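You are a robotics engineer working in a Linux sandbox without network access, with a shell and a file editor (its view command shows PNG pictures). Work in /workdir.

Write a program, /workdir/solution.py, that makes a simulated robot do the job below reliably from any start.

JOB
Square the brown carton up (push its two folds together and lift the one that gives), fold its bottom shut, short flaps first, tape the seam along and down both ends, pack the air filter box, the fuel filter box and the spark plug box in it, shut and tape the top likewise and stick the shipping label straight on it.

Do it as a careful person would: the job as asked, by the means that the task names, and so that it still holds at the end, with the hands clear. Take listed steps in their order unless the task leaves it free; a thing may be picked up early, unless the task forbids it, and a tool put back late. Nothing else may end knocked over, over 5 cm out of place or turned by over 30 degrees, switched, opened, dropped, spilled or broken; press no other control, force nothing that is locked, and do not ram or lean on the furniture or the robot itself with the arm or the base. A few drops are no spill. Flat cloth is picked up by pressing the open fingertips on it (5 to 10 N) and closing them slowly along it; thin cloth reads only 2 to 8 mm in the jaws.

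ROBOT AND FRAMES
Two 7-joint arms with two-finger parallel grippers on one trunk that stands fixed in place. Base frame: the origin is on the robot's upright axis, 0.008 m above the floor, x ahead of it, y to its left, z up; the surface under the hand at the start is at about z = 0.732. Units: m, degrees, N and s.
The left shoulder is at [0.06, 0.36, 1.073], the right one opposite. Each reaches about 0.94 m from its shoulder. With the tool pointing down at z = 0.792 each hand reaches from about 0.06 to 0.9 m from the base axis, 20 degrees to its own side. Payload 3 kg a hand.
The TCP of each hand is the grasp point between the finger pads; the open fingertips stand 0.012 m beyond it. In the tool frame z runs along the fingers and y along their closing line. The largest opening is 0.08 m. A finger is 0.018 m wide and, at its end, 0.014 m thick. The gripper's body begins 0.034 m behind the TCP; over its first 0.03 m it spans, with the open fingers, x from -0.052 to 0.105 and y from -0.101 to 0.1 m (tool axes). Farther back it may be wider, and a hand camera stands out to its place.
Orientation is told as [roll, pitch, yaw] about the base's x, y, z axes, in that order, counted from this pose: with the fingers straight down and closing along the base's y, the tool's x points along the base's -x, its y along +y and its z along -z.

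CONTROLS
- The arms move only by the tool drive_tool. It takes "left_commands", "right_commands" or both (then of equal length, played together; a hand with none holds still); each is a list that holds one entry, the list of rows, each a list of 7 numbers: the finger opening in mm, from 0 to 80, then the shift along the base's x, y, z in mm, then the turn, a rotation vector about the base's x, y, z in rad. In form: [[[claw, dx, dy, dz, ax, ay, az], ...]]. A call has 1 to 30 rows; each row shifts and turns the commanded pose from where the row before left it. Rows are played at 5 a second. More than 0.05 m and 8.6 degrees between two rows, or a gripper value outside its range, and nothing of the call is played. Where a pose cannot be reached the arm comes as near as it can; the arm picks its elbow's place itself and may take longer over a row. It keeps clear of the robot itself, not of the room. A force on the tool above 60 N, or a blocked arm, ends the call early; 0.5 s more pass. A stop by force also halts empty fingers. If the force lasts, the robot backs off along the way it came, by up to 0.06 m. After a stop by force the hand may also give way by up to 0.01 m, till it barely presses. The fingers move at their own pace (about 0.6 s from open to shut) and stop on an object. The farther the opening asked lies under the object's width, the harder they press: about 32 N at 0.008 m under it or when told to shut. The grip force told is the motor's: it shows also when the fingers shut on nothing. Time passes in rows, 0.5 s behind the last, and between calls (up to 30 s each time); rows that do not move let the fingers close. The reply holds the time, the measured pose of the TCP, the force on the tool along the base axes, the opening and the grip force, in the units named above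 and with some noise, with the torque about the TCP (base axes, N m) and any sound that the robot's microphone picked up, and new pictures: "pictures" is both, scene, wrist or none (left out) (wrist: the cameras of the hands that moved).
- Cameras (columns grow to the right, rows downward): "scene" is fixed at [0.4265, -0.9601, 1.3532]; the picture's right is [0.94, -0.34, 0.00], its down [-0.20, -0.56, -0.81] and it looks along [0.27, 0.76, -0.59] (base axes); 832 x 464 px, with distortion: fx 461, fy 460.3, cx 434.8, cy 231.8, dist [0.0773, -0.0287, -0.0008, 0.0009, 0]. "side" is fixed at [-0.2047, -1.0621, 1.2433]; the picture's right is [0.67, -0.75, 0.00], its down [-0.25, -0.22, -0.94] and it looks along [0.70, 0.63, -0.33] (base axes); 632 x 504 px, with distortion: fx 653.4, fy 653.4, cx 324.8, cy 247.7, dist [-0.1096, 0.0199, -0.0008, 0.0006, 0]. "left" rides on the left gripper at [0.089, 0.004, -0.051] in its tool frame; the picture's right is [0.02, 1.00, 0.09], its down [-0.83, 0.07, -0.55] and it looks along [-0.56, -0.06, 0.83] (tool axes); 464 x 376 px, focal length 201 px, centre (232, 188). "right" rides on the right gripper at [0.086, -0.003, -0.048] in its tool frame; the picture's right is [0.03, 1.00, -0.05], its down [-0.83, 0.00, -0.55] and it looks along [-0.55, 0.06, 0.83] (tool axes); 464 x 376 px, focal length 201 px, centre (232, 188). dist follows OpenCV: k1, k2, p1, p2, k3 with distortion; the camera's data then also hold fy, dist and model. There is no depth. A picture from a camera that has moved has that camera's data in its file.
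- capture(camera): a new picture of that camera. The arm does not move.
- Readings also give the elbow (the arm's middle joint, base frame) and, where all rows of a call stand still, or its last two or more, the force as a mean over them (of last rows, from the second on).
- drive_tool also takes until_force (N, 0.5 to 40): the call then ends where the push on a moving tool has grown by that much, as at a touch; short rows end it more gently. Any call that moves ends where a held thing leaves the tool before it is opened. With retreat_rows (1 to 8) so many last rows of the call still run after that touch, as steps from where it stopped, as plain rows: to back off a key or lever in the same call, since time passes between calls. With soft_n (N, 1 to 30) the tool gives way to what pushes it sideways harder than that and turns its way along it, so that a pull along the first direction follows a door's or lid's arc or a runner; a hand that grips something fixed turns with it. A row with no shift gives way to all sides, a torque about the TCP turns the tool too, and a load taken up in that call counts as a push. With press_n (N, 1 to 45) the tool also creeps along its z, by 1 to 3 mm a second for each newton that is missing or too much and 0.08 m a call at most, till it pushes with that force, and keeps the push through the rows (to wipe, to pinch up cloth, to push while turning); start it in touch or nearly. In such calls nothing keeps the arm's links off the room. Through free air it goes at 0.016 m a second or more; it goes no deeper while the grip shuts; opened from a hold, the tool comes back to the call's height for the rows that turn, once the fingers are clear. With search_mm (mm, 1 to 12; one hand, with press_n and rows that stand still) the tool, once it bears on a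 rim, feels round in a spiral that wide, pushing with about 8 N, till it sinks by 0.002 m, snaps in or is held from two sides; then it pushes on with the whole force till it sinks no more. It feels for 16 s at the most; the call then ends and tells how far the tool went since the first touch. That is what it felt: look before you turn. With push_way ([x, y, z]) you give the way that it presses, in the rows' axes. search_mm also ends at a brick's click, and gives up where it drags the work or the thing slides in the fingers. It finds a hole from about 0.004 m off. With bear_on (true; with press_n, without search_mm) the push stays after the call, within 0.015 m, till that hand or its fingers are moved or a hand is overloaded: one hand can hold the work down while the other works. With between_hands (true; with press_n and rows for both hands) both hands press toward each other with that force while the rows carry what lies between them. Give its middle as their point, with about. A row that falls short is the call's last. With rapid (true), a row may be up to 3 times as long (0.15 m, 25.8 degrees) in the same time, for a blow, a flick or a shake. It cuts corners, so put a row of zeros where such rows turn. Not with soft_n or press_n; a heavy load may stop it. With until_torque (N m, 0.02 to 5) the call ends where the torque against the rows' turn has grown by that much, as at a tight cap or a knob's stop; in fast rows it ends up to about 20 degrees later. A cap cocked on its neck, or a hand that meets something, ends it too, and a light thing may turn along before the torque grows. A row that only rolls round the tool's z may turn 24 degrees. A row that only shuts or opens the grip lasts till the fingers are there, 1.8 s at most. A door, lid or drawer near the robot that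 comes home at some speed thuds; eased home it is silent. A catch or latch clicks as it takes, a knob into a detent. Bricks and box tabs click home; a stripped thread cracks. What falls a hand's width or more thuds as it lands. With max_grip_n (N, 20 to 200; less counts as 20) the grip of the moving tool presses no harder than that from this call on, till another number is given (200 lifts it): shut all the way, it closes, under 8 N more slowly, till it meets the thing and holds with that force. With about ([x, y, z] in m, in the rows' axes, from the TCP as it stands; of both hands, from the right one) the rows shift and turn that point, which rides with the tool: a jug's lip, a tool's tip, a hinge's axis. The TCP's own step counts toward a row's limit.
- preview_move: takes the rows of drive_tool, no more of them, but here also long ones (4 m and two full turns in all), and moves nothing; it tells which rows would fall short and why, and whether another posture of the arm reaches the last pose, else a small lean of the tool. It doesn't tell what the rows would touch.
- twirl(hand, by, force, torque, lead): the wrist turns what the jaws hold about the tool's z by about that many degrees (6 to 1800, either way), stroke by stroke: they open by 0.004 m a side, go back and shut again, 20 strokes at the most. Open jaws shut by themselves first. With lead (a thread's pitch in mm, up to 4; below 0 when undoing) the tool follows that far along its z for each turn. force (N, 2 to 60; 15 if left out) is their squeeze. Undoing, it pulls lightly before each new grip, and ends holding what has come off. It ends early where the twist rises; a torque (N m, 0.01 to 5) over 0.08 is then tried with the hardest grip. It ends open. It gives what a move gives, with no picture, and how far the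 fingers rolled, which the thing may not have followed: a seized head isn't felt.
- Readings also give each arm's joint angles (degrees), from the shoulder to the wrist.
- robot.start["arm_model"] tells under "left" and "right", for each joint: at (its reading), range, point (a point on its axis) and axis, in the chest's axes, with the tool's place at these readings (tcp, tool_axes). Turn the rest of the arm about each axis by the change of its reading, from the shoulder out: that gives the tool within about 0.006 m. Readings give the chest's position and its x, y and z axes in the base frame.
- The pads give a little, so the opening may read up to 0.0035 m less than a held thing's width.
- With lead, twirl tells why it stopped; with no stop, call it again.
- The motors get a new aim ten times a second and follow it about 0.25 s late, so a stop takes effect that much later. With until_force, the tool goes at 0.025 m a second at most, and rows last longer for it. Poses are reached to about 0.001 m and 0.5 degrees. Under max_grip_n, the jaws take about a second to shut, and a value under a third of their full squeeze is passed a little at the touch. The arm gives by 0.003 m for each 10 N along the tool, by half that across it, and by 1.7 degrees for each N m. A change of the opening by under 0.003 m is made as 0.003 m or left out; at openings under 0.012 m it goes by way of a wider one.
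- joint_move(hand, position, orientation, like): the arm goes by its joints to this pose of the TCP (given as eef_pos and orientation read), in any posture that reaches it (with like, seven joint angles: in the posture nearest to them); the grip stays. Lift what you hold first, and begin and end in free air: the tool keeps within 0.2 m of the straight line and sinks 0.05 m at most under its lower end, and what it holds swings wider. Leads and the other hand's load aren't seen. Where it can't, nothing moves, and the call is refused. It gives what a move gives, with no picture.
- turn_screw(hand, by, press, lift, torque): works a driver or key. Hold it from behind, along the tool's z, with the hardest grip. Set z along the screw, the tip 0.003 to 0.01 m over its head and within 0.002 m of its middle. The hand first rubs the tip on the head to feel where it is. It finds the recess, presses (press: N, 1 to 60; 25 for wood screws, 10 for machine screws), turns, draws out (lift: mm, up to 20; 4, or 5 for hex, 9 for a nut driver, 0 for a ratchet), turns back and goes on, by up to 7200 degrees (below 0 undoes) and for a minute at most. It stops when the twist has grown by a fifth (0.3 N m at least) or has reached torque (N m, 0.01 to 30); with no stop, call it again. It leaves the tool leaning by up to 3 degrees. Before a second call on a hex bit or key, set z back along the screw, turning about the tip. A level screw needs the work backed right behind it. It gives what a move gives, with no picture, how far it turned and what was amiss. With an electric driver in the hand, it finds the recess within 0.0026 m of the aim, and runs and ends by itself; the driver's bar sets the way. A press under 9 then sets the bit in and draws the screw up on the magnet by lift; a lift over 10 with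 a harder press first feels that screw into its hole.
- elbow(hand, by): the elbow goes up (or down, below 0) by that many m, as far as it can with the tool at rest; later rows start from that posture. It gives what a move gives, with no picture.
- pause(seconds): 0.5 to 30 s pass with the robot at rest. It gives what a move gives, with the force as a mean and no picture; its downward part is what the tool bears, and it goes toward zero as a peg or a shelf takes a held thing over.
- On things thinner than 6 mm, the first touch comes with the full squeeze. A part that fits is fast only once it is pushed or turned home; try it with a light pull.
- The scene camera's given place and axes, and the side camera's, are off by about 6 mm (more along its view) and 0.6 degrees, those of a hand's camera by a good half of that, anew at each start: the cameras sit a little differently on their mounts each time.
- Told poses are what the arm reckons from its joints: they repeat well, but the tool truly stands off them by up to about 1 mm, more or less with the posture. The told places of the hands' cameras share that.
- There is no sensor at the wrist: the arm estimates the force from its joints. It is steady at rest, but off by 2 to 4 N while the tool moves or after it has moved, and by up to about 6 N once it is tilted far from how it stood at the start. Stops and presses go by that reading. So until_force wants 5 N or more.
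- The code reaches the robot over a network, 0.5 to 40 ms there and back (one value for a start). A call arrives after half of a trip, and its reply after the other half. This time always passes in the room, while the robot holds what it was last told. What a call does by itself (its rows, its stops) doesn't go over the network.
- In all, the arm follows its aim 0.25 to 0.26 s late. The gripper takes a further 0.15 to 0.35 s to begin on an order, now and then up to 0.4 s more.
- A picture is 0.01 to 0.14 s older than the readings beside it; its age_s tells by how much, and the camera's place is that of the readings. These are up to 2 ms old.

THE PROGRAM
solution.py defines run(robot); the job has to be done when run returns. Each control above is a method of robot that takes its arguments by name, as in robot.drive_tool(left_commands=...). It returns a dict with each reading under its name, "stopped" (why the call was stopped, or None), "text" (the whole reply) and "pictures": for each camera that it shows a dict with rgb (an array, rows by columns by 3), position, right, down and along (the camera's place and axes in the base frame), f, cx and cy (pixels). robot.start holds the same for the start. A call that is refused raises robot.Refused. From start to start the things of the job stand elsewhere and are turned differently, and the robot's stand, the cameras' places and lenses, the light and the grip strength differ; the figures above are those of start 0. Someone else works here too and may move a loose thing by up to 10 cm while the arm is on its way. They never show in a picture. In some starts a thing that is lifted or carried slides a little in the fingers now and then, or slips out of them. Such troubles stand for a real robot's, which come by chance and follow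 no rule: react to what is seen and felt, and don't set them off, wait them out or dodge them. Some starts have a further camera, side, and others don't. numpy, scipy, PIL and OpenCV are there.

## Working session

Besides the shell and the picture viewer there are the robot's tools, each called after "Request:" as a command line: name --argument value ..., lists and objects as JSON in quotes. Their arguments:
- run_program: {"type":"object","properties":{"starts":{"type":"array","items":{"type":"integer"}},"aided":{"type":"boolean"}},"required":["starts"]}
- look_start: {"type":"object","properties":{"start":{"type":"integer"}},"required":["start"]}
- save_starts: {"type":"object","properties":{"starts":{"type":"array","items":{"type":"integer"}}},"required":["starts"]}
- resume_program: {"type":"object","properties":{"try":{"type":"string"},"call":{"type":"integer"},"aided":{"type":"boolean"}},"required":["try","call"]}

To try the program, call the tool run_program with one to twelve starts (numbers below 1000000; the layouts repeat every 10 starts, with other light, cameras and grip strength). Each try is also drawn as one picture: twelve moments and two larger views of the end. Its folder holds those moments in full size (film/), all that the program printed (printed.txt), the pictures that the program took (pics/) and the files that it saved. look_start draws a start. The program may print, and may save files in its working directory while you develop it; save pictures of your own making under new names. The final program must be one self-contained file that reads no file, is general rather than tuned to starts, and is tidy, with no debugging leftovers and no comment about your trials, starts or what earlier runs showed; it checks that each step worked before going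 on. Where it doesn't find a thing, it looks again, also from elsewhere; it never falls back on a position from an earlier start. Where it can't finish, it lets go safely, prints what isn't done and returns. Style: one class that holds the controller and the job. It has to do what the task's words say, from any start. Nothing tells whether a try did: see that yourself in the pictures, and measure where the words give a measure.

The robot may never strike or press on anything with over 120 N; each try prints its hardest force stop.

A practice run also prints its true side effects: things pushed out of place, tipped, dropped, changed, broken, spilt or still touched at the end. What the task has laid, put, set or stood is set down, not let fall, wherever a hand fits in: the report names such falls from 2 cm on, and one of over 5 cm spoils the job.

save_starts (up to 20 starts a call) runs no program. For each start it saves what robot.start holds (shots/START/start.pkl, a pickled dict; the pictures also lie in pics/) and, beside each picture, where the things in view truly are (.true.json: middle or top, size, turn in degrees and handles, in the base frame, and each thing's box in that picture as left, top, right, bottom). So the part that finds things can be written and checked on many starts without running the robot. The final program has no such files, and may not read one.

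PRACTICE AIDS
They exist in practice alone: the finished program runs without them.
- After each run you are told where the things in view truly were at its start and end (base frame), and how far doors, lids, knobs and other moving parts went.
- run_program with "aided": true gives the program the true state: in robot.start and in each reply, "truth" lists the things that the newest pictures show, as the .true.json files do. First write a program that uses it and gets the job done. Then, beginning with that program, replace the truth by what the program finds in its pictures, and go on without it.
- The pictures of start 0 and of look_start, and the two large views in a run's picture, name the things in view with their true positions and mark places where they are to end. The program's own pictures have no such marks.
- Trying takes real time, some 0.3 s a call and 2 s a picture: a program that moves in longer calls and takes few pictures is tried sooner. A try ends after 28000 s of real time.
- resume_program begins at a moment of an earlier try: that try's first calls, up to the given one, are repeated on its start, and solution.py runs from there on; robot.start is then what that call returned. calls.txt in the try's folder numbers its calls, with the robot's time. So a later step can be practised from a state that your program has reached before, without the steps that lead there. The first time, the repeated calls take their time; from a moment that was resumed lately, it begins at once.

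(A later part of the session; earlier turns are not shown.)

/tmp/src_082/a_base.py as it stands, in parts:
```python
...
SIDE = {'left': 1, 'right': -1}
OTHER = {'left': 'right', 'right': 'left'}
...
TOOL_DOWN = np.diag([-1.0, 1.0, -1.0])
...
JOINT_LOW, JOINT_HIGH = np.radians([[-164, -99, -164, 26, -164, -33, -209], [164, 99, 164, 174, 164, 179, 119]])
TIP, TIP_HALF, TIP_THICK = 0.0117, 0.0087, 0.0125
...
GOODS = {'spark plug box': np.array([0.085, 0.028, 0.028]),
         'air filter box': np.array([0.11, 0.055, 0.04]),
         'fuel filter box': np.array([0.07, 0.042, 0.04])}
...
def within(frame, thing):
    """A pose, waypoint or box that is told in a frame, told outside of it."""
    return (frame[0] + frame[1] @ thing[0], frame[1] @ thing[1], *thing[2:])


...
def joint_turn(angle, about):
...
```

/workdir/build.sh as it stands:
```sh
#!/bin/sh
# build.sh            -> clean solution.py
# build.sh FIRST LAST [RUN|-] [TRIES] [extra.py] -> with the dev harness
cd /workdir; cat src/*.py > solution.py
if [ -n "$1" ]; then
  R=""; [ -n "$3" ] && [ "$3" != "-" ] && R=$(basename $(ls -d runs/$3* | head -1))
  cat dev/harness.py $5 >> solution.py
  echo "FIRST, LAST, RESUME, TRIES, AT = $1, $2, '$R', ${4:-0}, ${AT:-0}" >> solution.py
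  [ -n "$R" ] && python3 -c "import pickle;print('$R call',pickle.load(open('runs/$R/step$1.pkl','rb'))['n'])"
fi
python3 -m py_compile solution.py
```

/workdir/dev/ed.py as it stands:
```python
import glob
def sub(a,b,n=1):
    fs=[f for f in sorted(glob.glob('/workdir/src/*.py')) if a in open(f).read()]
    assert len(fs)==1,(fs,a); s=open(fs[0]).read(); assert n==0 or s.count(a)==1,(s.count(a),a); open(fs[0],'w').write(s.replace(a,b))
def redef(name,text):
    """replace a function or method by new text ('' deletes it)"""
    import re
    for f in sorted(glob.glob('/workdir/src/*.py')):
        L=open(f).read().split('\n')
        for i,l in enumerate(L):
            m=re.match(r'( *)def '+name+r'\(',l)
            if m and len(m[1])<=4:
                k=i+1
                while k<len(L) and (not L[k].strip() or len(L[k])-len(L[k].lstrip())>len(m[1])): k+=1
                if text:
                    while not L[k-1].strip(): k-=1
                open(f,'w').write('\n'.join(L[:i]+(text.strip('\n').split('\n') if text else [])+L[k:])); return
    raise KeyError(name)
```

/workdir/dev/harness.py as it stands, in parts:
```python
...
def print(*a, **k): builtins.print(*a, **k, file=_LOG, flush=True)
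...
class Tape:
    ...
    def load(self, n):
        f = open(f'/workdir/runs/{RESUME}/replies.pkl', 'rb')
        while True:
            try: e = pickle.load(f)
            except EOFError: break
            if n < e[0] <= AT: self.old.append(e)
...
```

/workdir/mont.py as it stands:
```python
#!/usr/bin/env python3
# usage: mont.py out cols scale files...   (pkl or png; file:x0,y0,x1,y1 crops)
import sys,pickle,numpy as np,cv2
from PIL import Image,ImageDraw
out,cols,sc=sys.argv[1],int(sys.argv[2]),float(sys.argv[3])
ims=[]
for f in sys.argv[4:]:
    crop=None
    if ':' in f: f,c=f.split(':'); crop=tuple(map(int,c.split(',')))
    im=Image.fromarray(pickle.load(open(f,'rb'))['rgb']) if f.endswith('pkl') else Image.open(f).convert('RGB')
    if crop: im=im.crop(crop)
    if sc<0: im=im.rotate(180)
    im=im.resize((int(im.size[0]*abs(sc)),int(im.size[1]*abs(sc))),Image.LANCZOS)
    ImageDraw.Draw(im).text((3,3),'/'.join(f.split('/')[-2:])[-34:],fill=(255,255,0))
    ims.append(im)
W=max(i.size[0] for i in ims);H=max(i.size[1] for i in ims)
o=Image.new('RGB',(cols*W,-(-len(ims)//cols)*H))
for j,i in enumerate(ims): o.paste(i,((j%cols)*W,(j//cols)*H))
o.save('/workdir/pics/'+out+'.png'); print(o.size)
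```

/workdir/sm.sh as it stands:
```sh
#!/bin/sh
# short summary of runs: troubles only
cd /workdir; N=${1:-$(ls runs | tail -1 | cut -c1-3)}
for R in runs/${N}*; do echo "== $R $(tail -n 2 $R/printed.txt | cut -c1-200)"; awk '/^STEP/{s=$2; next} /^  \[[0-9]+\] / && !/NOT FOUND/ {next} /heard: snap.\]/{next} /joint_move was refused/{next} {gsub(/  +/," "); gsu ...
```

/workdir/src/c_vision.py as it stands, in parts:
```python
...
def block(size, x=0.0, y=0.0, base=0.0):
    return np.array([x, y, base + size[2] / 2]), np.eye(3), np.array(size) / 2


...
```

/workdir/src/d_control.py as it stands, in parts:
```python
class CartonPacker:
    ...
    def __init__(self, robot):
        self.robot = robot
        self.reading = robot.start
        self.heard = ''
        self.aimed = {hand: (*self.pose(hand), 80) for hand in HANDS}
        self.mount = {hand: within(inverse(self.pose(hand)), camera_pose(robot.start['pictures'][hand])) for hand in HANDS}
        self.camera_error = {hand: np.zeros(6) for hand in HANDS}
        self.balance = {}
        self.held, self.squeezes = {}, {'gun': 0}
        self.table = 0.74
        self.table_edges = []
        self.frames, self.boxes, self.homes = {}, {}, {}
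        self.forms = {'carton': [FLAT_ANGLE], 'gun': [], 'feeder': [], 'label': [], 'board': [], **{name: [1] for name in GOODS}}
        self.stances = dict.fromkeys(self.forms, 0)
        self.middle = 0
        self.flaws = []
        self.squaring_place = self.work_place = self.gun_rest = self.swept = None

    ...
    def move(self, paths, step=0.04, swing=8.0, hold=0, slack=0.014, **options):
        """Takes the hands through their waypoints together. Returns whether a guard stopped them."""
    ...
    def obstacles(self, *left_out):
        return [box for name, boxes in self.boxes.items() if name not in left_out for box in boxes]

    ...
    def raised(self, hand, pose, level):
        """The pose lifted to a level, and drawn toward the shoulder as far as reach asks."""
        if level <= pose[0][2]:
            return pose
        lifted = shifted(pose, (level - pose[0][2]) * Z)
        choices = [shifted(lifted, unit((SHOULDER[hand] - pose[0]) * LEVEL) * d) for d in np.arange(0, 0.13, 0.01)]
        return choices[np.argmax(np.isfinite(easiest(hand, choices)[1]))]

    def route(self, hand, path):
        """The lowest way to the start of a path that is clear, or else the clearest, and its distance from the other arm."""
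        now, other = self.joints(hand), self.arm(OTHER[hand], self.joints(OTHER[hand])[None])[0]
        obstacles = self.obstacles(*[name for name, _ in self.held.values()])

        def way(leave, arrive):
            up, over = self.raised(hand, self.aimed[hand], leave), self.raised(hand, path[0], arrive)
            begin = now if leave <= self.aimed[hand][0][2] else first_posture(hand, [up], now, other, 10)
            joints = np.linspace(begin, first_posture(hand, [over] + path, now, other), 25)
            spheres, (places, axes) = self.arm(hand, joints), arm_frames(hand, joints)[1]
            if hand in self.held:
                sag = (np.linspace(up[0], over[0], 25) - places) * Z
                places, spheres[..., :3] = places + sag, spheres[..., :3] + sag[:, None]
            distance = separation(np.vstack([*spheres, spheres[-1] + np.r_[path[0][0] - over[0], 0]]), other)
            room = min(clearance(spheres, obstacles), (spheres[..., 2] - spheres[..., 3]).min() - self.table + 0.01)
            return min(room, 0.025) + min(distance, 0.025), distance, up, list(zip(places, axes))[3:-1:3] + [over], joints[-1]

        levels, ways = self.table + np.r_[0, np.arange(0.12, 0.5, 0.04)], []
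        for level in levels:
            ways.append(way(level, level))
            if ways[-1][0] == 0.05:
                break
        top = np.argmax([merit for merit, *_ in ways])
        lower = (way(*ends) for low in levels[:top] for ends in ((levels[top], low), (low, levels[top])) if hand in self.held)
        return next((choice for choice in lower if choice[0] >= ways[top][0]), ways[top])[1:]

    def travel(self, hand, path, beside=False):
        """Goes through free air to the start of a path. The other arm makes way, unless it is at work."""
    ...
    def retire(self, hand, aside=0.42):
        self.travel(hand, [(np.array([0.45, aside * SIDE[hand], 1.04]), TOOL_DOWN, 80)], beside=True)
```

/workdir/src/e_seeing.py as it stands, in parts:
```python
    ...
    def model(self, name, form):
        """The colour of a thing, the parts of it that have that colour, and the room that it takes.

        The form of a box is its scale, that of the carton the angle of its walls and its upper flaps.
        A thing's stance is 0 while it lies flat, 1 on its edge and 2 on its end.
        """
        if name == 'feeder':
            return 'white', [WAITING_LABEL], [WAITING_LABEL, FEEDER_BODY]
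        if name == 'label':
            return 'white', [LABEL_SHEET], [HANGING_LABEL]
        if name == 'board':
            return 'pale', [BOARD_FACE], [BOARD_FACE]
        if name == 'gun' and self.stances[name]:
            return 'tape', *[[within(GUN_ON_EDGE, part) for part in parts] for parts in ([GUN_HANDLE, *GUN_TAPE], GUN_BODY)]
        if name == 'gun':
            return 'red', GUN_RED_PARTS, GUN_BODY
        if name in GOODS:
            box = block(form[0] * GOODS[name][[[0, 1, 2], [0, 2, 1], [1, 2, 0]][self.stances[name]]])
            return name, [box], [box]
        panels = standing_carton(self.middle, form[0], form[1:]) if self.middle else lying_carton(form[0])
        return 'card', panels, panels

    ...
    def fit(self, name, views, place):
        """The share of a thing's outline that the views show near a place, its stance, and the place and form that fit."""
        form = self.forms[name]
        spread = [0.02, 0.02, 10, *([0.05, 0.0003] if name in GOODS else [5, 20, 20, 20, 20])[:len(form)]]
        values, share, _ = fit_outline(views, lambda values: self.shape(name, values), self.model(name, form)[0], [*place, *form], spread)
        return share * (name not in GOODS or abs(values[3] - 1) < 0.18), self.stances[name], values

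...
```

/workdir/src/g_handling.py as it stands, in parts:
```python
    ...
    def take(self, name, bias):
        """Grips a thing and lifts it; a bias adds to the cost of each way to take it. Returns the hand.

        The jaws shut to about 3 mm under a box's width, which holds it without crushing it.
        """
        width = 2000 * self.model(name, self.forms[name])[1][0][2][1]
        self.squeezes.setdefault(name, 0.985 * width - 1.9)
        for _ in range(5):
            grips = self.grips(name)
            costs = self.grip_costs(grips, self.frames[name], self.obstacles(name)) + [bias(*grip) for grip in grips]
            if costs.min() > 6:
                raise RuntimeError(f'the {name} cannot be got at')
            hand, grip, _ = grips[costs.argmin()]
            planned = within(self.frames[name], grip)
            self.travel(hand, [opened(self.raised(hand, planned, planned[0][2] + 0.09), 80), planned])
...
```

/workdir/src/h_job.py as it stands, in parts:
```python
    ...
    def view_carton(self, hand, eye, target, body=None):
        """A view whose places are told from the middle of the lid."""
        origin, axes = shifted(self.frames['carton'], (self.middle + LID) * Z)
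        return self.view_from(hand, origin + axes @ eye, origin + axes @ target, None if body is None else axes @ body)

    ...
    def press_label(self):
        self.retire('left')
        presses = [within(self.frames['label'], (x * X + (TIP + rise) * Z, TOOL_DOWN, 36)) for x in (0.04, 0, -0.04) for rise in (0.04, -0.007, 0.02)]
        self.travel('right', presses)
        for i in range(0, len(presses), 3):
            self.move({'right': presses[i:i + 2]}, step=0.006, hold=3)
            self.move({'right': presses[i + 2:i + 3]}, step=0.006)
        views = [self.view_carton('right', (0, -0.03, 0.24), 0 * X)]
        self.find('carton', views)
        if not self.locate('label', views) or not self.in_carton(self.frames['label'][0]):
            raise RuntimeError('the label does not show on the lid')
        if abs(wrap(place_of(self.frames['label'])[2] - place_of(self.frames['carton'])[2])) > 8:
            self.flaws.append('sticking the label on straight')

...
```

Request:
run_program --starts '[20,27,28,29]' --aided true

```text
start 20: the program ran to its end; ended at 583 s after 369 calls; force stops 0; side effects: fuel filter box broken; picture: runs/083_start20/film.png
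truly, at the start (base frame, m): brown carton middle [0.66, -0.335, 0.734], turned -97.0 degrees; air filter box middle [0.63, -0.12, 0.751], turned -107.0 degrees; brown carton inside top [0.615, -0.33, 0.81], turned -97.0 degrees; fuel filter box middle [0.738, -0.162, 0.751], turned 170.0 degrees; spark plug box middle [0.693, 0.0, 0.745], turned 77.0 degrees; shipping label middle [0.796, -0.023, 0.807], turned -119.0 degrees; brown carton back bottom flap middle [0.553, -0.473, 0.743], turned to 0.0 degrees (shut 90.0, open 0.0); brown carton right bottom flap middle [0.552, -0.508, 0.736], turned to -0.0 degrees (shut 90.0, open 0.0); brown carton front bottom flap middle [0.571, -0.324, 0.734], turned to 0.0 degrees (shut 90.0, open 0.0); brown carton back wall middle [0.641, -0.484, 0.743], turned to 178.0 degrees (shut 90.0, open 0.0); brown carton left bottom flap middle [0.58, -0.29, 0.74], turned to 0.0 degrees (shut 90.0, open 0.0); brown carton right wall middle [0.636, -0.519, 0.736], turned to 2.0 degrees (shut 90.0, open 0.0); label feeder middle [0.819, -0.035, 0.769], turned -119.0 degrees; brown carton left wall middle [0.664, -0.301, 0.74], turned to 2.0 degrees (shut 90.0, open 0.0); brown carton back top flap middle [0.729, -0.495, 0.743], turned to 0.0 degrees (shut 90.0, open 0.0); brown carton right top flap middle [0.72, -0.53, 0.736], turned to -0.0 degrees (shut 90.0, open 0.0)
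truly, at the end (base frame, m): brown carton middle [0.66, -0.335, 0.734], turned -97.0 degrees; air filter box middle [0.635, 0.166, 0.751], turned -108.0 degrees; brown carton inside top [0.615, -0.33, 0.81], turned -97.0 degrees; fuel filter box middle [0.703, -0.169, 0.751], turned 170.0 degrees; spark plug box middle [0.693, 0.0, 0.745], turned 77.0 degrees; shipping label middle [0.796, -0.023, 0.807], turned -119.0 degrees; brown carton left wall middle [0.664, -0.301, 0.74], turned to 2.0 degrees (shut 90.0, open 0.0); brown carton left top flap middle [0.748, -0.311, 0.74], turned to 0.0 degrees (shut 90.0, open 0.0); brown carton left bottom flap middle [0.58, -0.29, 0.74], turned to 0.0 degrees (shut 90.0, open 0.0); label feeder middle [0.819, -0.035, 0.769], turned -119.0 degrees; brown carton front top flap middle [0.748, -0.347, 0.734], turned to 0.0 degrees (shut 90.0, open 0.0); brown carton front bottom flap middle [0.571, -0.324, 0.734], turned to 0.0 degrees (shut 90.0, open 0.0); brown carton back wall middle [0.641, -0.484, 0.743], turned to 178.0 degrees (shut 90.0, open 0.0); brown carton back top flap middle [0.729, -0.495, 0.743], turned to 0.0 degrees (shut 90.0, open 0.0); brown carton back bottom flap middle [0.553, -0.473, 0.743], turned to 0.0 degrees (shut 90.0, open 0.0); leaflet middle [0.941, -0.433, 0.865], turned -91.0 degrees
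truly, parts that move: brown carton back bottom flap turns from 90 (shut) to 0 (open) degrees: 0 at the start, 0 to 0 on the way, 0 at the end; brown carton right bottom flap turns from 90 (shut) to 0 (open) degrees: -0 at the start, -0 to -0 on the way, -0 at the end; brown carton front bottom flap turns from 90 (shut) to 0 (open) degrees: 0 at the start, 0 to 0 on the way, 0 at the end; brown carton back wall turns from 90 (shut) to 0 (open) degrees: 178 at the start, 178 to 178 on the way, 178 at the end; brown carton left bottom flap turns from 90 (shut) to 0 (open) degrees: 0 at the start, 0 to 0 on the way, 0 at the end; brown carton right wall turns from 90 (shut) to 0 (open) degrees: 2 at the start, 2 to 2 on the way, 2 at the end; brown carton left wall turns from 90 (shut) to 0 (open) degrees: 2 at the start, 2 to 2 on the way, 2 at the end; brown carton back top flap turns from 90 (shut) to 0 (open) degrees: 0 at the start, 0 to 0 on the way, 0 at the end

start 27: the program ran to its end; ended at 360 s after 189 calls; force stops 0; side effects: none; picture: runs/083_start27/film.png
truly, at the start (base frame, m): brown carton middle [0.726, -0.034, 0.739], turned -82.0 degrees; air filter box middle [0.591, 0.195, 0.759], turned 64.0 degrees; brown carton inside top [0.682, -0.041, 0.816], turned -82.0 degrees; fuel filter box middle [0.64, 0.332, 0.759], turned 108.0 degrees; spark plug box middle [0.894, 0.14, 0.752], turned 132.0 degrees; shipping label middle [0.85, 0.282, 0.812], turned -80.0 degrees; brown carton back bottom flap middle [0.659, -0.195, 0.748], turned to 0.0 degrees (shut 90.0, open 0.0); brown carton front bottom flap middle [0.638, -0.047, 0.739], turned to 0.0 degrees (shut 90.0, open 0.0); brown carton right bottom flap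 middle [0.668, -0.229, 0.742], turned to -0.0 degrees (shut 90.0, open 0.0); brown carton left bottom flap middle [0.637, -0.011, 0.746], turned to 0.0 degrees (shut 90.0, open 0.0); brown carton back wall middle [0.747, -0.183, 0.748], turned to 178.0 degrees (shut 90.0, open 0.0); brown carton right wall middle [0.752, -0.217, 0.742], turned to 2.0 degrees (shut 90.0, open 0.0); brown carton left wall middle [0.721, 0.001, 0.746], turned to 2.0 degrees (shut 90.0, open 0.0); brown carton back top flap middle [0.835, -0.17, 0.748], turned to 0.0 degrees (shut 90.0, open 0.0); brown carton right top flap middle [0.836, -0.205, 0.742], turned to -0.0 degrees (shut 90.0, open 0.0); brown carton front top flap middle [0.814, -0.021, 0.739], turned to 0.0 degrees (shut 90.0, open 0.0)
truly, at the end (base frame, m): brown carton middle [0.582, -0.028, 0.864], turned -77.0 degrees; air filter box middle [0.54, 0.312, 0.759], turned 94.0 degrees; brown carton inside top [0.656, -0.01, 0.908], turned -77.0 degrees; fuel filter box middle [0.64, 0.332, 0.759], turned 108.0 degrees; spark plug box middle [0.731, 0.338, 0.752], turned 133.0 degrees; shipping label middle [0.85, 0.282, 0.812], turned -80.0 degrees; brown carton right bottom flap middle [0.682, -0.122, 0.949], turned to 0.0 degrees (shut 90.0, open 0.0); brown carton right wall middle [0.683, -0.122, 0.864], turned to 88.0 degrees (shut 90.0, open 0.0); brown carton front bottom flap middle [0.582, -0.028, 0.953], turned to 0.1 degrees (shut 90.0, open 0.0); brown carton back bottom flap middle [0.732, 0.002, 0.953], turned to 0.0 degrees (shut 90.0, open 0.0); brown carton left bottom flap middle [0.632, 0.096, 0.949], turned to -0.0 degrees (shut 90.0, open 0.0); brown carton back wall middle [0.732, 0.002, 0.864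], turned to 92.0 degrees (shut 90.0, open 0.0); brown carton right top flap middle [0.682, -0.122, 0.779], turned to 0.0 degrees (shut 90.0, open 0.0); brown carton front top flap middle [0.582, -0.028, 0.775], turned to 0.0 degrees (shut 90.0, open 0.0); brown carton back top flap middle [0.732, 0.002, 0.775], turned to 0.2 degrees (shut 90.0, open 0.0); brown carton left wall middle [0.632, 0.096, 0.864], turned to 88.0 degrees (shut 90.0, open 0.0)
truly, parts that move: brown carton back bottom flap turns from 90 (shut) to 0 (open) degrees: 0 at the start, 0 to 0 on the way, 0 at the end; brown carton front bottom flap turns from 90 (shut) to 0 (open) degrees: 0 at the start, 0 to 0.1 on the way, 0.1 at the end; brown carton right bottom flap turns from 90 (shut) to 0 (open) degrees: -0 at the start, -0 to -0 on the way, 0 at the end; brown carton left bottom flap turns from 90 (shut) to 0 (open) degrees: 0 at the start, 0 to 0 on the way, -0 at the end; brown carton back wall turns from 90 (shut) to 0 (open) degrees: 178 at the start, 45 to 178 on the way, 92 at the end; brown carton right wall turns from 90 (shut) to 0 (open) degrees: 2 at the start, 2 to 135 on the way, 88 at the end; brown carton left wall turns from 90 (shut) to 0 (open) degrees: 2 at the start, 2 to 135 on the way, 88 at the end; brown carton back top flap turns from 90 (shut) to 0 (open) degrees: 0 at the start, 0 to 0.2 on the way, 0.2 at the end

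start 28: the program ran to its end; ended at 1196 s after 525 calls; force stops 0; side effects: none; picture: runs/083_start28/film.png
truly, at the start (base frame, m): brown carton middle [0.662, -0.298, 0.745], turned -68.0 degrees; air filter box middle [0.61, 0.009, 0.763], turned 96.0 degrees; brown carton inside top [0.62, -0.314, 0.822], turned -68.0 degrees; fuel filter box middle [0.884, -0.201, 0.763], turned -73.0 degrees; spark plug box middle [0.716, -0.054, 0.757], turned -37.0 degrees; shipping label middle [0.905, -0.04, 0.819], turned -90.0 degrees; brown carton left bottom flap middle [0.57, -0.297, 0.752], turned to 0.0 degrees (shut 90.0, open 0.0); brown carton front bottom flap middle [0.579, -0.331, 0.745], turned to 0.0 degrees (shut 90.0, open 0.0); label feeder middle [0.931, -0.04, 0.781], turned -90.0 degrees; brown carton left top flap middle [0.728, -0.234, 0.752], turned to 0.0 degrees (shut 90.0, open 0.0); brown carton left wall middle [0.649, -0.265, 0.752], turned to 2.0 degrees (shut 90.0, open 0.0); brown carton back bottom flap middle [0.634, -0.47, 0.754], turned to 0.0 degrees (shut 90.0, open 0.0); brown carton right bottom flap middle [0.65, -0.501, 0.748], turned to -0.0 degrees (shut 90.0, open 0.0); brown carton front top flap middle [0.744, -0.266, 0.745], turned to 0.0 degrees (shut 90.0, open 0.0); brown carton back wall middle [0.717, -0.438, 0.754], turned to 178.0 degrees (shut 90.0, open 0.0)
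truly, at the end (base frame, m): brown carton middle [0.663, 0.053, 0.796], turned 169.0 degrees; air filter box middle [0.678, 0.124, 0.766], turned 80.0 degrees; brown carton inside top [0.678, 0.128, 0.751], turned 169.0 degrees; fuel filter box middle [0.68, 0.129, 0.805], turned -101.0 degrees; spark plug box middle [0.631, 0.111, 0.764], turned -99.0 degrees; shipping label middle [0.675, 0.154, 0.848], turned -100.0 degrees; brown carton right top flap middle [0.603, 0.144, 0.841], turned to 91.9 degrees (shut 90.0, open 0.0); brown carton right wall middle [0.566, 0.15, 0.796], turned to 87.5 degrees (shut 90.0, open 0.0); brown carton back top flap middle [0.68, 0.167, 0.846], turned to 90.3 degrees (shut 90.0, open 0.0); brown carton front top flap middle [0.671, 0.09, 0.846], turned to 90.3 degrees (shut 90.0, open 0.0); brown carton right bottom flap middle [0.603, 0.144, 0.749], turned to 89.7 degrees (shut 90.0, open 0.0); brown carton back wall middle [0.687, 0.205, 0.796], turned to 92.5 degrees (shut 90.0, open 0.0); brown carton left top flap middle [0.747, 0.113, 0.842], turned to 90.2 degrees (shut 90.0, open 0.0); brown carton back bottom flap middle [0.68, 0.167, 0.745], turned to 90.0 degrees (shut 90.0, open 0.0); brown carton front bottom flap middle [0.671, 0.09, 0.745], turned to 90.0 degrees (shut 90.0, open 0.0)
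truly, parts that move: brown carton left bottom flap turns from 90 (shut) to 0 (open) degrees: 0 at the start, 0 to 149.6 on the way, 89.7 at the end; brown carton front bottom flap turns from 90 (shut) to 0 (open) degrees: 0 at the start, -88.2 to 90.4 on the way, 90 at the end; brown carton left top flap turns from 90 (shut) to 0 (open) degrees: 0 at the start, -1.5 to 147.3 on the way, 90.2 at the end; brown carton left wall turns from 90 (shut) to 0 (open) degrees: 2 at the start, 2 to 134.8 on the way, 87.5 at the end; brown carton back bottom flap turns from 90 (shut) to 0 (open) degrees: 0 at the start, -86.6 to 90.4 on the way, 90 at the end; brown carton right bottom flap turns from 90 (shut) to 0 (open) degrees: -0 at the start, -0 to 150.9 on the way, 89.7 at the end; brown carton front top flap turns from 90 (shut) to 0 (open) degrees: 0 at the start, -86.8 to 90.4 on the way, 90.3 at the end; brown carton back wall turns from 90 (shut) to 0 (open) degrees: 178 at the start, 45.2 to 178 on the way, 92.5 at the end

start 29: the program ran to its end; ended at 1207 s after 537 calls; force stops 0; side effects: none; picture: runs/083_start29/film.png
truly, at the start (base frame, m): brown carton middle [0.72, -0.077, 0.74], turned -84.0 degrees; air filter box middle [0.787, 0.089, 0.76], turned 13.0 degrees; brown carton inside top [0.676, -0.082, 0.817], turned -84.0 degrees; fuel filter box middle [0.902, 0.119, 0.76], turned -57.0 degrees; spark plug box middle [0.595, 0.175, 0.753], turned 97.0 degrees; shipping label middle [0.841, 0.24, 0.813], turned -88.0 degrees; brown carton back bottom flap middle [0.647, -0.235, 0.749], turned to 0.0 degrees (shut 90.0, open 0.0); brown carton right bottom flap middle [0.655, -0.27, 0.743], turned to -0.0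 degrees (shut 90.0, open 0.0); brown carton back wall middle [0.736, -0.226, 0.749], turned to 178.0 degrees (shut 90.0, open 0.0); brown carton front bottom flap middle [0.632, -0.086, 0.74], turned to 0.0 degrees (shut 90.0, open 0.0); brown carton right wall middle [0.739, -0.261, 0.743], turned to 2.0 degrees (shut 90.0, open 0.0); brown carton left bottom flap middle [0.632, -0.051, 0.746], turned to 0.0 degrees (shut 90.0, open 0.0); brown carton left wall middle [0.717, -0.042, 0.746], turned to 2.0 degrees (shut 90.0, open 0.0); brown carton back top flap middle [0.824, -0.217, 0.749], turned to 0.0 degrees (shut 90.0, open 0.0); brown carton right top flap middle [0.824, -0.252, 0.743], turned to -0.0 degrees (shut 90.0, open 0.0); label feeder middle [0.867, 0.241, 0.776], turned -88.0 degrees
truly, at the end (base frame, m): brown carton middle [0.648, -0.161, 0.791], turned 168.0 degrees; air filter box middle [0.662, -0.085, 0.763], turned -102.0 degrees; brown carton inside top [0.663, -0.086, 0.746], turned 168.0 degrees; fuel filter box middle [0.66, -0.09, 0.806], turned -102.0 degrees; spark plug box middle [0.615, -0.079, 0.76], turned -103.0 degrees; shipping label middle [0.662, -0.061, 0.843], turned -101.0 degrees; brown carton front top flap middle [0.656, -0.123, 0.841], turned to 90.3 degrees (shut 90.0, open 0.0); brown carton right top flap middle [0.588, -0.069, 0.834], turned to 94.5 degrees (shut 90.0, open 0.0); brown carton right wall middle [0.551, -0.062, 0.791], turned to 87.5 degrees (shut 90.0, open 0.0)
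truly, parts that move: brown carton back bottom flap turns from 90 (shut) to 0 (open) degrees: 0 at the start, -87.4 to 90.3 on the way, 90 at the end; brown carton right bottom flap turns from 90 (shut) to 0 (open) degrees: -0 at the start, -0 to 149.1 on the way, 89.7 at the end; brown carton back wall turns from 90 (shut) to 0 (open) degrees: 178 at the start, 45 to 178 on the way, 92.5 at the end; brown carton front bottom flap turns from 90 (shut) to 0 (open) degrees: 0 at the start, -88.6 to 90.4 on the way, 90 at the end; brown carton right wall turns from 90 (shut) to 0 (open) degrees: 2 at the start, 2 to 135 on the way, 87.5 at the end; brown carton left bottom flap turns from 90 (shut) to 0 (open) degrees: 0 at the start, 0 to 153.5 on the way, 90.4 at the end; brown carton left wall turns from 90 (shut) to 0 (open) degrees: 2 at the start, 2 to 135 on the way, 87.5 at the end; brown carton back top flap turns from 90 (shut) to 0 (open) degrees: 0 at the start, -87.6 to 90.4 on the way, 90.4 at the end
```

```bash
cd /workdir; ./sm.sh 083 14; awk '/^STEP 1 /,/^STEP 2 /' runs/083_start20/log.txt | cut -c1-190 | head -40
```

```text
== runs/083_start20 
0: [8] fuel f v[2, 4, 6, 8] [0.48, 0.0] NOT FOUND
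1: [54] drive_tool F3 stopped in row 3 (left hand): the held thing left the tool; the commanded pose is now the measured one []
1:park: it slipped out of the fingers
1:park: the fingers missed the air filter box
1: [127] drive_tool F2 stopped in row 3 (left hand): the held thing left the tool; the commanded pose is now the measured one ['heard: crack']
1:park: it slipped out of the fingers
1:park: the fingers missed the fuel filter box
1: [150] fuel f v[150] [0.76, 0.76, 0.58] NOT FOUND
1:park: the fingers missed the fuel filter box
1:park: the fingers missed the fuel filter box
1:make_room: the fingers missed the fuel filter box
1: [184] fuel f v[184] [0.63, 0.71, 0.53] NOT FOUND
1:park: the fingers missed the fuel filter box
1: [203] fuel f v[203] [0.61, 0.58, 0.58] NOT FOUND
== runs/083_start27 
1:park: the left hand felt nothing
5: [177] drive_tool F3 ['right hand OOR: row 4 (row 4: joint 7 at its end (1 is at the shoulder); short by 0.008 m and 0.0 degrees)']
5:stand_on_flaps: the right hand fell short of its aim
5: [179] drive_tool F3 ['right hand OOR: row 1 (row 1: joint 7 at its end (1 is at the shoulder); short by 0.009 m and 0.0 degrees)']
5: [182] drive_tool F3 ['right hand OOR: row 1 (row 1: joint 7 at its end (1 is at the shoulder); short by 0.029 m and 0.0 degrees)']
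5:stand_on_flaps: the right hand fell short of its aim
5: [184] drive_tool F2 ['right hand OOR: row 1 (row 1: joint 7 at its end (1 is at the shoulder); short by 0.009 m and 0.0 degrees)']
5: [187] drive_tool F3 ['right hand OOR: row 1 (row 1: joint 7 at its end (1 is at the shoulder); short by 0.028 m and 0.0 degrees)']
5:stand_on_flaps: the right hand fell short of its aim
5: [189] drive_tool F2 ['right hand OOR: row 1 (row 1: joint 7 at its end (1 is at the shoulder); short by 0.009 m and 0.0 degrees)']
5:RuntimeError: the right hand fell short of its aim
== runs/083_start28 
21:press_label: a place is out of reach of the right hand
21:press_label: a place is out of reach of the right hand
21:press_label: a place is out of reach of the right hand
21:RuntimeError: a place is out of reach of the right hand
== runs/083_start29 
0: [8] spark v[2, 4, 6, 8] [0.0, 0.0] NOT FOUND
17: [473] drive_tool F20 ['heard: snap, rip']
22:END (call 537, t 1207, cpu 28)
STEP 1 making room (call 44, t 84, cpu 10)
  [48] air fi v[46, 48] [1.0] [   0.63    -0.121 -107.436] [0.92] true at [-1.2  0.1 18.1] yaw 0.4 scale 0.936 tilt 0
  [51] air fi v[51] [1.0] [   0.629   -0.12  -107.373] [0.93] true at [ 0.   0.6 18.1] yaw 0.4 scale 0.936 tilt 0
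   [54] drive_tool F3 stopped in row 3 (left hand): the held thing left the tool; the commanded pose is now the measured one []
park: it slipped out of the fingers
  [62] air fi v[60, 62] [0.93] [   0.629   -0.121 -108.178] [0.9] true at [ 0.5 -0.6 18.1] yaw 1.2 scale 0.936 tilt 0
  [65] air fi v[65] [0.72, 0.68, 0.65, 0.46] [   0.626   -0.121 -107.87 ] [0.91] true at [-0.4  1.7 18.1] yaw 0.9 scale 0.936 tilt 0
park: the fingers missed the air filter box
  [76] air fi v[74, 76] [0.06, 0.93, 0.61, 0.0] [   0.607   -0.029 -108.054] [0.9] true at [ 0.3  0.  18.1] yaw 1.1 scale 0.936 tilt 0
  [78] air fi v[78] [0.87] [   0.609   -0.029 -107.519] [0.91] true at [ 0.9 -1.7 18.1] yaw 0.5 scale 0.936 tilt 0
  [84] release air 50.1 gap 47.9 F 1
  [87] air fi v[87] [0.73, 0.78, 0.47, 0.59] [   0.638    0.166 -108.541] [0.92] true at [ 1.2 -2.7 18.1] yaw 0.5 scale 0.936 tilt 0
  [93] gun v[91, 93] [0.91] [ 0.708 -0.921 57.566] [] true at [-0.4 -0.7 28.1] yaw 0.4
  [95] gun v[95] [0.89] [ 0.707 -0.921 57.669] [] true at [-0.4 -1.8 28.1] yaw 0.3
  [105] gun v[105] [0.99] [ 0.663 -0.861 57.222] [] true at [-2.2 -1.8 28.1] yaw 0.8
  [109] fuel f v[107, 109] [0.99] [  0.738  -0.163 170.783] [0.92] true at [-0.4 -0.7 18.1] yaw -0.8 scale 0.929 tilt 0
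  [109] drag fue to [  0.699  -0.173 170.783]
  [112] fuel f v[112] [1.0] [  0.738  -0.163 169.978] [0.92] true at [-0.4 -1.1 18.1] yaw 0.0 scale 0.929 tilt 0
  [121] fuel f v[121] [1.0] [  0.702  -0.172 170.755] [0.93] true at [-0.4 -1.1 18.1] yaw 0.2 scale 0.929 tilt 0
  [124] fuel f v[124] [0.93] [  0.703  -0.17  169.922] [0.92] true at [ 0.2  1.3 18.1] yaw 1.1 scale 0.929 tilt 0
   [127] drive_tool F2 stopped in row 3 (left hand): the held thing left the tool; the commanded pose is now the measured one ['heard: crack']
park: it slipped out of the fingers
  [135] fuel f v[133, 135] [0.92] [  0.701  -0.169 170.724] [0.88] true at [-1.6 -0.5 18.1] yaw -0.7 scale 0.929 tilt 0
  [137] fuel f v[137] [0.63, 0.63, 0.55] [  0.696  -0.167 172.235] [0.82] true at [-6.8  0.9 18.1] yaw -2.2 scale 0.929 tilt 0
park: the fingers missed the fuel filter box
  [148] fuel f v[146, 148] [0.94] [  0.701  -0.169 171.417] [0.86] true at [-2.  -0.7 18.1] yaw -1.4 scale 0.929 tilt 0
  [150] fuel f v[150] [0.76, 0.76, 0.58] NOT FOUND
  [154] fuel f v[152, 154] [0.93] [  0.701  -0.169 170.794] [0.87] true at [-1.8 -0.6 18.1] yaw -0.8 scale 0.929 tilt 0
  [156] fuel f v[156] [0.61, 0.61, 0.55] [  0.697  -0.167 171.645] [0.82] true at [-6.7  0.7 18.1] yaw -1.6 scale 0.929 tilt 0
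park: the fingers missed the fuel filter box
  [167] fuel f v[165, 167] [0.93] [  0.701  -0.17  170.436] [0.87] true at [-1.7 -1.  18.1] yaw -0.4 scale 0.929 tilt 0
  [169] fuel f v[169] [0.66, 0.61, 0.59] [  0.697  -0.167 172.156] [0.82] true at [-6.1  1.1 18.1] yaw -2.2 scale 0.929 tilt 0
park: the fingers missed the fuel filter box
make_room: the fingers missed the fuel filter box
  [182] fuel f v[180, 182] [0.9] [  0.701  -0.169 171.7  ] [0.86] true at [-1.7 -0.7 18.1] yaw -1.7 scale 0.929 tilt 0
  [184] fuel f v[184] [0.63, 0.71, 0.53] NOT FOUND
  [188] fuel f v[186, 188] [0.9] [  0.701  -0.169 171.587] [0.87] true at [-1.6 -0.2 18.1] yaw -1.6 scale 0.929 tilt 0
  [190] fuel f v[190] [0.61, 0.58, 0.47] [  0.697  -0.168 171.115] [0.83] true at [-5.8  0.1 18.1] yaw -1.1 scale 0.929 tilt 0
park: the fingers missed the fuel filter box
  [201] fuel f v[199, 201] [0.89] [  0.701  -0.169 170.563] [0.87] true at [-1.5 -0.7 18.1] yaw -0.6 scale 0.929 tilt 0
```

```bash
cd /workdir; cat rp.py; python3 - <<'E'
import pickle,numpy as np
f=open('/workdir/runs/083_start20/replies.pkl','rb')
while True:
    n,c,r=pickle.load(f)
    if n>141: break
    if c=='drive_tool' and (53<=n<=55 or 67<=n<=69 or 80<=n<=85 or 114<=n<=118 or 126<=n<=128 or n>=139):
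        h='right' if 110<n<120 else 'left'
        print(n,r['t'],r[h+'_eef_pos'],r[h+'_ft_force'],r[h+'_finger_gap'],r[h+'_grasp_force'],(r['stopped'] or '')[:70])
E
python3 -c "
import pickle
for s in (27,28,29): print(pickle.load(open(f'/workdir/runs/083_start{s}/step3.pkl','rb'))['squeezes'])"; grep -h release runs/083_start2[789]/log.txt
```

```text
#!/usr/bin/env python3
# rp.py RUN a b : replies of calls a..b
import sys,glob,pickle,numpy as np
np.set_printoptions(precision=3,suppress=True,linewidth=200)
f=open(glob.glob(f'/workdir/runs/{sys.argv[1]}*')[0]+'/replies.pkl','rb'); a,b=map(int,sys.argv[2:4]); last={}
while True:
    try: n,c,r=pickle.load(f)
    except EOFError: break
    if isinstance(r,str) or 'left_eef_pos' not in r: continue
    if a<=n<=b and c!='capture':
        print(n,c[:5],*[f"{h[0].upper()}{np.array(r[h+'_eef_pos'])}{np.round(r[h+'_orientation']).astype(int)} F{np.round(r[h+'_ft_force']).astype(int)} g{r[h+'_finger_gap']*1000:.1f}/{r[h+'_grasp_force']:.0f}"+(f" q{np.round(r[h+'_joint angles']).astype(int)}" if len(sys.argv)>4 else '') for h in('left','right') if n==a or np.abs(np.r_[r[h+'_eef_pos'],r[h+'_finger_gap']]-np.r_[last[h+'_eef_pos'],last[h+'_finger_gap']]).max()>0.0008],(r['stopped'] or '')[:50],*[l for l in r['text'].splitlines() if 'heard' in l])
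    last=r
53 101.1 [0.6341, -0.104, 0.766] [0.9, 2.5, 0.8] 0.0728 0.0 
54 103.2 [0.6341, -0.104, 0.7659] [0.4, 2.3, 1.0] 0.0476 0.0 stopped in row 3 (left hand): the held thing left the tool; the comman
55 104.3 [0.6341, -0.104, 0.7659] [0.3, 2.3, 1.0] 0.0677 0.1 
67 122.2 [0.6312, -0.1056, 0.7657] [-0.5, 0.5, 0.0] 0.0717 0.1 
68 124.4 [0.6313, -0.1056, 0.7656] [-0.7, 0.7, -0.1] 0.0476 0.0 
69 125.9 [0.6313, -0.1056, 0.7656] [-0.6, 0.6, -0.2] 0.0677 0.1 
80 142.5 [0.6039, -0.0438, 0.7655] [0.8, 2.6, 2.0] 0.0717 0.1 
81 144.6 [0.6039, -0.0438, 0.7655] [0.6, 2.4, 2.0] 0.0479 1.2 
82 145.7 [0.6036, -0.0438, 0.7904] [0.1, 2.4, -1.1] 0.0483 1.7 
83 148.6 [0.6307, 0.1519, 0.7958] [-1.2, 0.7, 0.0] 0.0483 2.0 
84 150.7 [0.6311, 0.1525, 0.764] [0.3, 0.9, 4.2] 0.0479 0.6 
85 152.2 [0.6311, 0.1526, 0.764] [0.4, 0.6, 2.8] 0.0721 0.1 
114 204.1 [0.7384, -0.1595, 0.8017] [-0.7, 0.8, 2.9] 0.0 27.0 
115 206.5 [0.7386, -0.1591, 0.7812] [-1.3, 0.8, 1.9] 0.0 26.5 stopped in row 9 (right hand): the force on the tool changed by as muc
116 207.4 [0.7385, -0.1591, 0.781] [-1.3, 0.9, 3.4] 0.0 26.0 
117 209.1 [0.7005, -0.1688, 0.7808] [3.0, 2.1, 5.6] 0.0 26.4 
118 210.4 [0.6991, -0.1694, 0.8178] [0.5, 2.0, -0.2] 0.0 26.0 
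126 231.6 [0.7193, -0.1719, 0.766] [-0.4, 2.6, 1.9] 0.0609 0.0 
127 234.1 [0.7195, -0.1716, 0.7664] [1.0, 2.0, 1.1] 0.036 0.2 stopped in row 3 (left hand): the held thing left the tool; the comman
128 235.6 [0.7195, -0.1716, 0.7664] [1.0, 1.9, 1.1] 0.0561 0.1 
139 251.8 [0.7113, -0.169, 0.7619] [0.1, 2.0, 0.2] 0.0561 0.0 
140 253.7 [0.7113, -0.169, 0.7619] [0.1, 2.0, 0.1] 0.0381 0.1 
141 255.2 [0.7113, -0.169, 0.7619] [0.1, 2.1, 0.2] 0.0581 0.1 
{'gun': 0, 'air filter box': np.float64(55.32447710404711), 'spark plug box': np.float64(27.692353275931815)}
{'gun': 0, 'spark plug box': np.float64(24.20979969573002), 'air filter box': np.float64(49.38162843588311), 'fuel filter box': np.float64(37.63095825727943)}
{'gun': 0, 'spark plug box': np.float64(26.86966455337869), 'air filter box': np.float64(55.56057095798106), 'fuel filter box': np.float64(42.18954826265251)}
  [48] release air 58.3 gap 56.8 F 9
  [107] release spa 29.9 gap 29.1 F 12
  [48] release spa 26.9 gap 26.2 F 8
  [63] release air 52.8 gap 51.2 F 9
  [92] release fue 40.1 gap 39.7 F 5
  [351] release spa 26.9 gap 26.2 F 8
  [371] release air 52.8 gap 51.5 F 6
  [393] release fue 40.2 gap 39.7 F 5
  [55] release spa 29.9 gap 29.7 F 20
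  [73] release air 59.0 gap 58.5 F 19
  [102] release fue 44.6 gap 44.5 F 14
  [361] release spa 30.1 gap 29.7 F 20
  [383] release air 59.3 gap 58.5 F 19
  [404] release fue 45.2 gap 44.5 F 16
```

```bash
cd /workdir; awk '/^STEP 1 /,/^STEP 2 /' runs/083_start27/log.txt | cut -c1-170 | sed -n 9,24p; ./rp.py 083_start27 77 83; ./rp.py 083_start27 172 178 q; ./mont.py o 2 0.8 $(ls runs/083_start27/film/*.png | tail -2)
```

```text
  [71] spark  v[69, 71] [0.84] [  0.894   0.14  -48.606] [1.06] true at [-0.2  0.  14.1] yaw 0.6 scale 1.071 tilt 0
  [71] drag spa to [  0.859   0.12  -48.606]
  [74] spark  v[74] [1.0] [  0.895   0.139 -47.959] [1.07] true at [-1.5 -0.5 14.1] yaw -0.0 scale 1.071 tilt 0
park: the left hand felt nothing
  [85] spark  v[83, 85] [0.0, 0.81, 0.0] [  0.824   0.146 -47.346] [1.06] true at [-0.8 -0.3 14.1] yaw 0.3 scale 1.071 tilt 0
  [85] drag spa to [  0.684   0.146 -47.346]
  [88] spark  v[88] [1.0] [  0.824   0.145 -46.696] [1.07] true at [-1.3 -0.5 14.1] yaw -0.3 scale 1.071 tilt 0
  [97] spark  v[97] [1.0] [  0.686   0.145 -46.616] [1.07] true at [-1.6 -0.4 14.1] yaw -0.4 scale 1.071 tilt 0
  [99] spark  v[99] [1.0] [  0.686   0.144 -46.427] [1.07] true at [-2.2  1.1 14.1] yaw -0.6 scale 1.071 tilt 0
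  [107] release spa 29.9 gap 29.1 F 12
  [110] spark  v[110] [0.91] [  0.731   0.338 -46.388] [1.06] true at [-0.1 -0.4 14.1] yaw -0.6 scale 1.071 tilt 0
STEP 2 drawing the carton near (call 110, t 204, cpu 17)
77 drive L[0.879 0.166 0.773][   0   32 -138] F[ 2  0 -1] g0.0/38 R[ 0.45 -0.42  1.04][0 0 0] F[-2  1  2] g80.0/0 
78 drive L[0.879 0.166 0.772][   0   32 -138] F[ 3  1 -1] g19.9/0 
79 drive L[0.863 0.152 0.825][   0   32 -138] F[ 1 -1  0] g19.9/0 
80 drive L[0.863 0.152 0.826][   0   32 -138] F[ 3 -1 -1] g19.9/0 R[ 0.45 -0.42  1.1 ][0 0 0] F[ 0 -1  1] g80.0/0 
81 joint L[0.83  0.275 0.997][  0 -25 -57] F[0 0 0] g19.9/0 
82 drive L[0.831 0.275 0.997][  0 -24 -57] F[ 0 -1 -1] g80.0/0 
172 drive L[0.618 0.138 0.862][  86   20 -177] F[-3  1 -1] g60.0/0 q[  6  40  -4 114  96  86  96] R[ 0.685 -0.167  0.861][ -87   20 -158] F[-2 -1  1] g60.0/0 q[  0  61  -2  75  73 104 112] 
173 drive L[0.617 0.138 1.058][  86   20 -177] F[-2  3 -1] g60.0/0 q[  6  15  -3 122  93  84 114] 
174 joint L[0.593 0.123 1.108][  0 -25 -57] F[ 0  0 -1] g60.0/0 q[ 17  -4   4 125  22  41 -50] 
175 drive L[0.593 0.123 1.108][  0 -25 -57] F[ 0  0 -1] g80.0/0 q[ 17  -4   4 125  22  41 -50] 
177 drive R[ 0.685 -0.167  1.012][ -87   20 -158] F[-2 -2  1] g60.0/0 q[ 19  48 -30  83  90 119 119] 
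178 drive L[0.584 0.137 1.165][  0 -25 -57] F[ 1 -2 -1] g80.0/0 q[ 16  -9   3 122  20  49 -48] 
(1024, 320)
```

```bash
cd /workdir; cat > /tmp/e6.py <<'E'
exec(open('/workdir/dev/ed.py').read())
sub("0.985 * width - 1.9", "0.974 * width - 2.3")
sub("about 3 mm under", "about 4 mm under")
sub("**{name: [1] for name in GOODS}}", "**{name: [1, 0] for name in GOODS}}")
sub("The form of a box is its scale, that of", "The form of a box is its scale and how far it is dented, that of")
sub("block(form[0] * GOODS[name][[[0, 1, 2], [0, 2, 1], [1, 2, 0]][self.stances[name]]])", "block((GOODS[name] * form[0] - form[1] * Y)[[[0, 1, 2], [0, 2, 1], [1, 2, 0]][self.stances[name]]])")
sub('''        spread = [0.02, 0.02, 10, *([0.05, 0.0003] if name in GOODS else [5, 20, 20, 20, 20])[:len(form)]]
''','''        freedom = [5, 20, 20, 20, 20] if name not in GOODS else [0.002, 0.001] if name in self.homes else [0.05, 0.0001]
        spread = [0.02, 0.02, 10, *freedom[:len(form)]]
''')
sub('''            up, over = self.raised(hand, self.aimed[hand], leave), self.raised(hand, path[0], arrive)
''','''            up, over = self.raised(hand, start, leave), self.raised(hand, path[0], arrive)
''')
sub('''        obstacles = self.obstacles(*[name for name, _ in self.held.values()])
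''','''        obstacles = self.obstacles(*[name for name, _ in self.held.values()])
        wound = (now[6] - np.clip(now[6], JOINT_LOW[6] + 0.6, JOINT_HIGH[6] - 0.6)) * (hand not in self.held)
        start = within(self.aimed[hand], (0 * X, joint_turn(SIDE[hand] * wound, 2), self.aimed[hand][2]))
''')
sub('''        self.retire('left')
        presses = [within(self.frames['label'], (x * X + (TIP + rise) * Z, TOOL_DOWN, 36)) for x in (0.04, 0, -0.04) for rise in (0.04, -0.007, 0.02)]
        self.travel('right', presses)
        for i in range(0, len(presses), 3):
            self.move({'right': presses[i:i + 2]}, step=0.006, hold=3)
            self.move({'right': presses[i + 2:i + 3]}, step=0.006)
        views = [self.view_carton('right', (0, -0.03, 0.24), 0 * X)]
''','''        hand = 'left' if self.frames['label'][0][1] > 0 else 'right'
        self.retire(OTHER[hand])
        presses = [within(self.frames['label'], (x * X + (TIP + rise) * Z, TOOL_DOWN, 36)) for x in (0.04, 0, -0.04) for rise in (0.04, -0.007, 0.02)]
        self.travel(hand, presses)
        for i in range(0, len(presses), 3):
            self.move({hand: presses[i:i + 2]}, step=0.006, hold=3)
            self.move({hand: presses[i + 2:i + 3]}, step=0.006)
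        views = [self.view_carton(hand, (0, 0.03 * SIDE[hand], 0.24), 0 * X)]
''')
E
python3 /tmp/e6.py; ./build.sh 0 23 - 3
```

```text
(no output)
```

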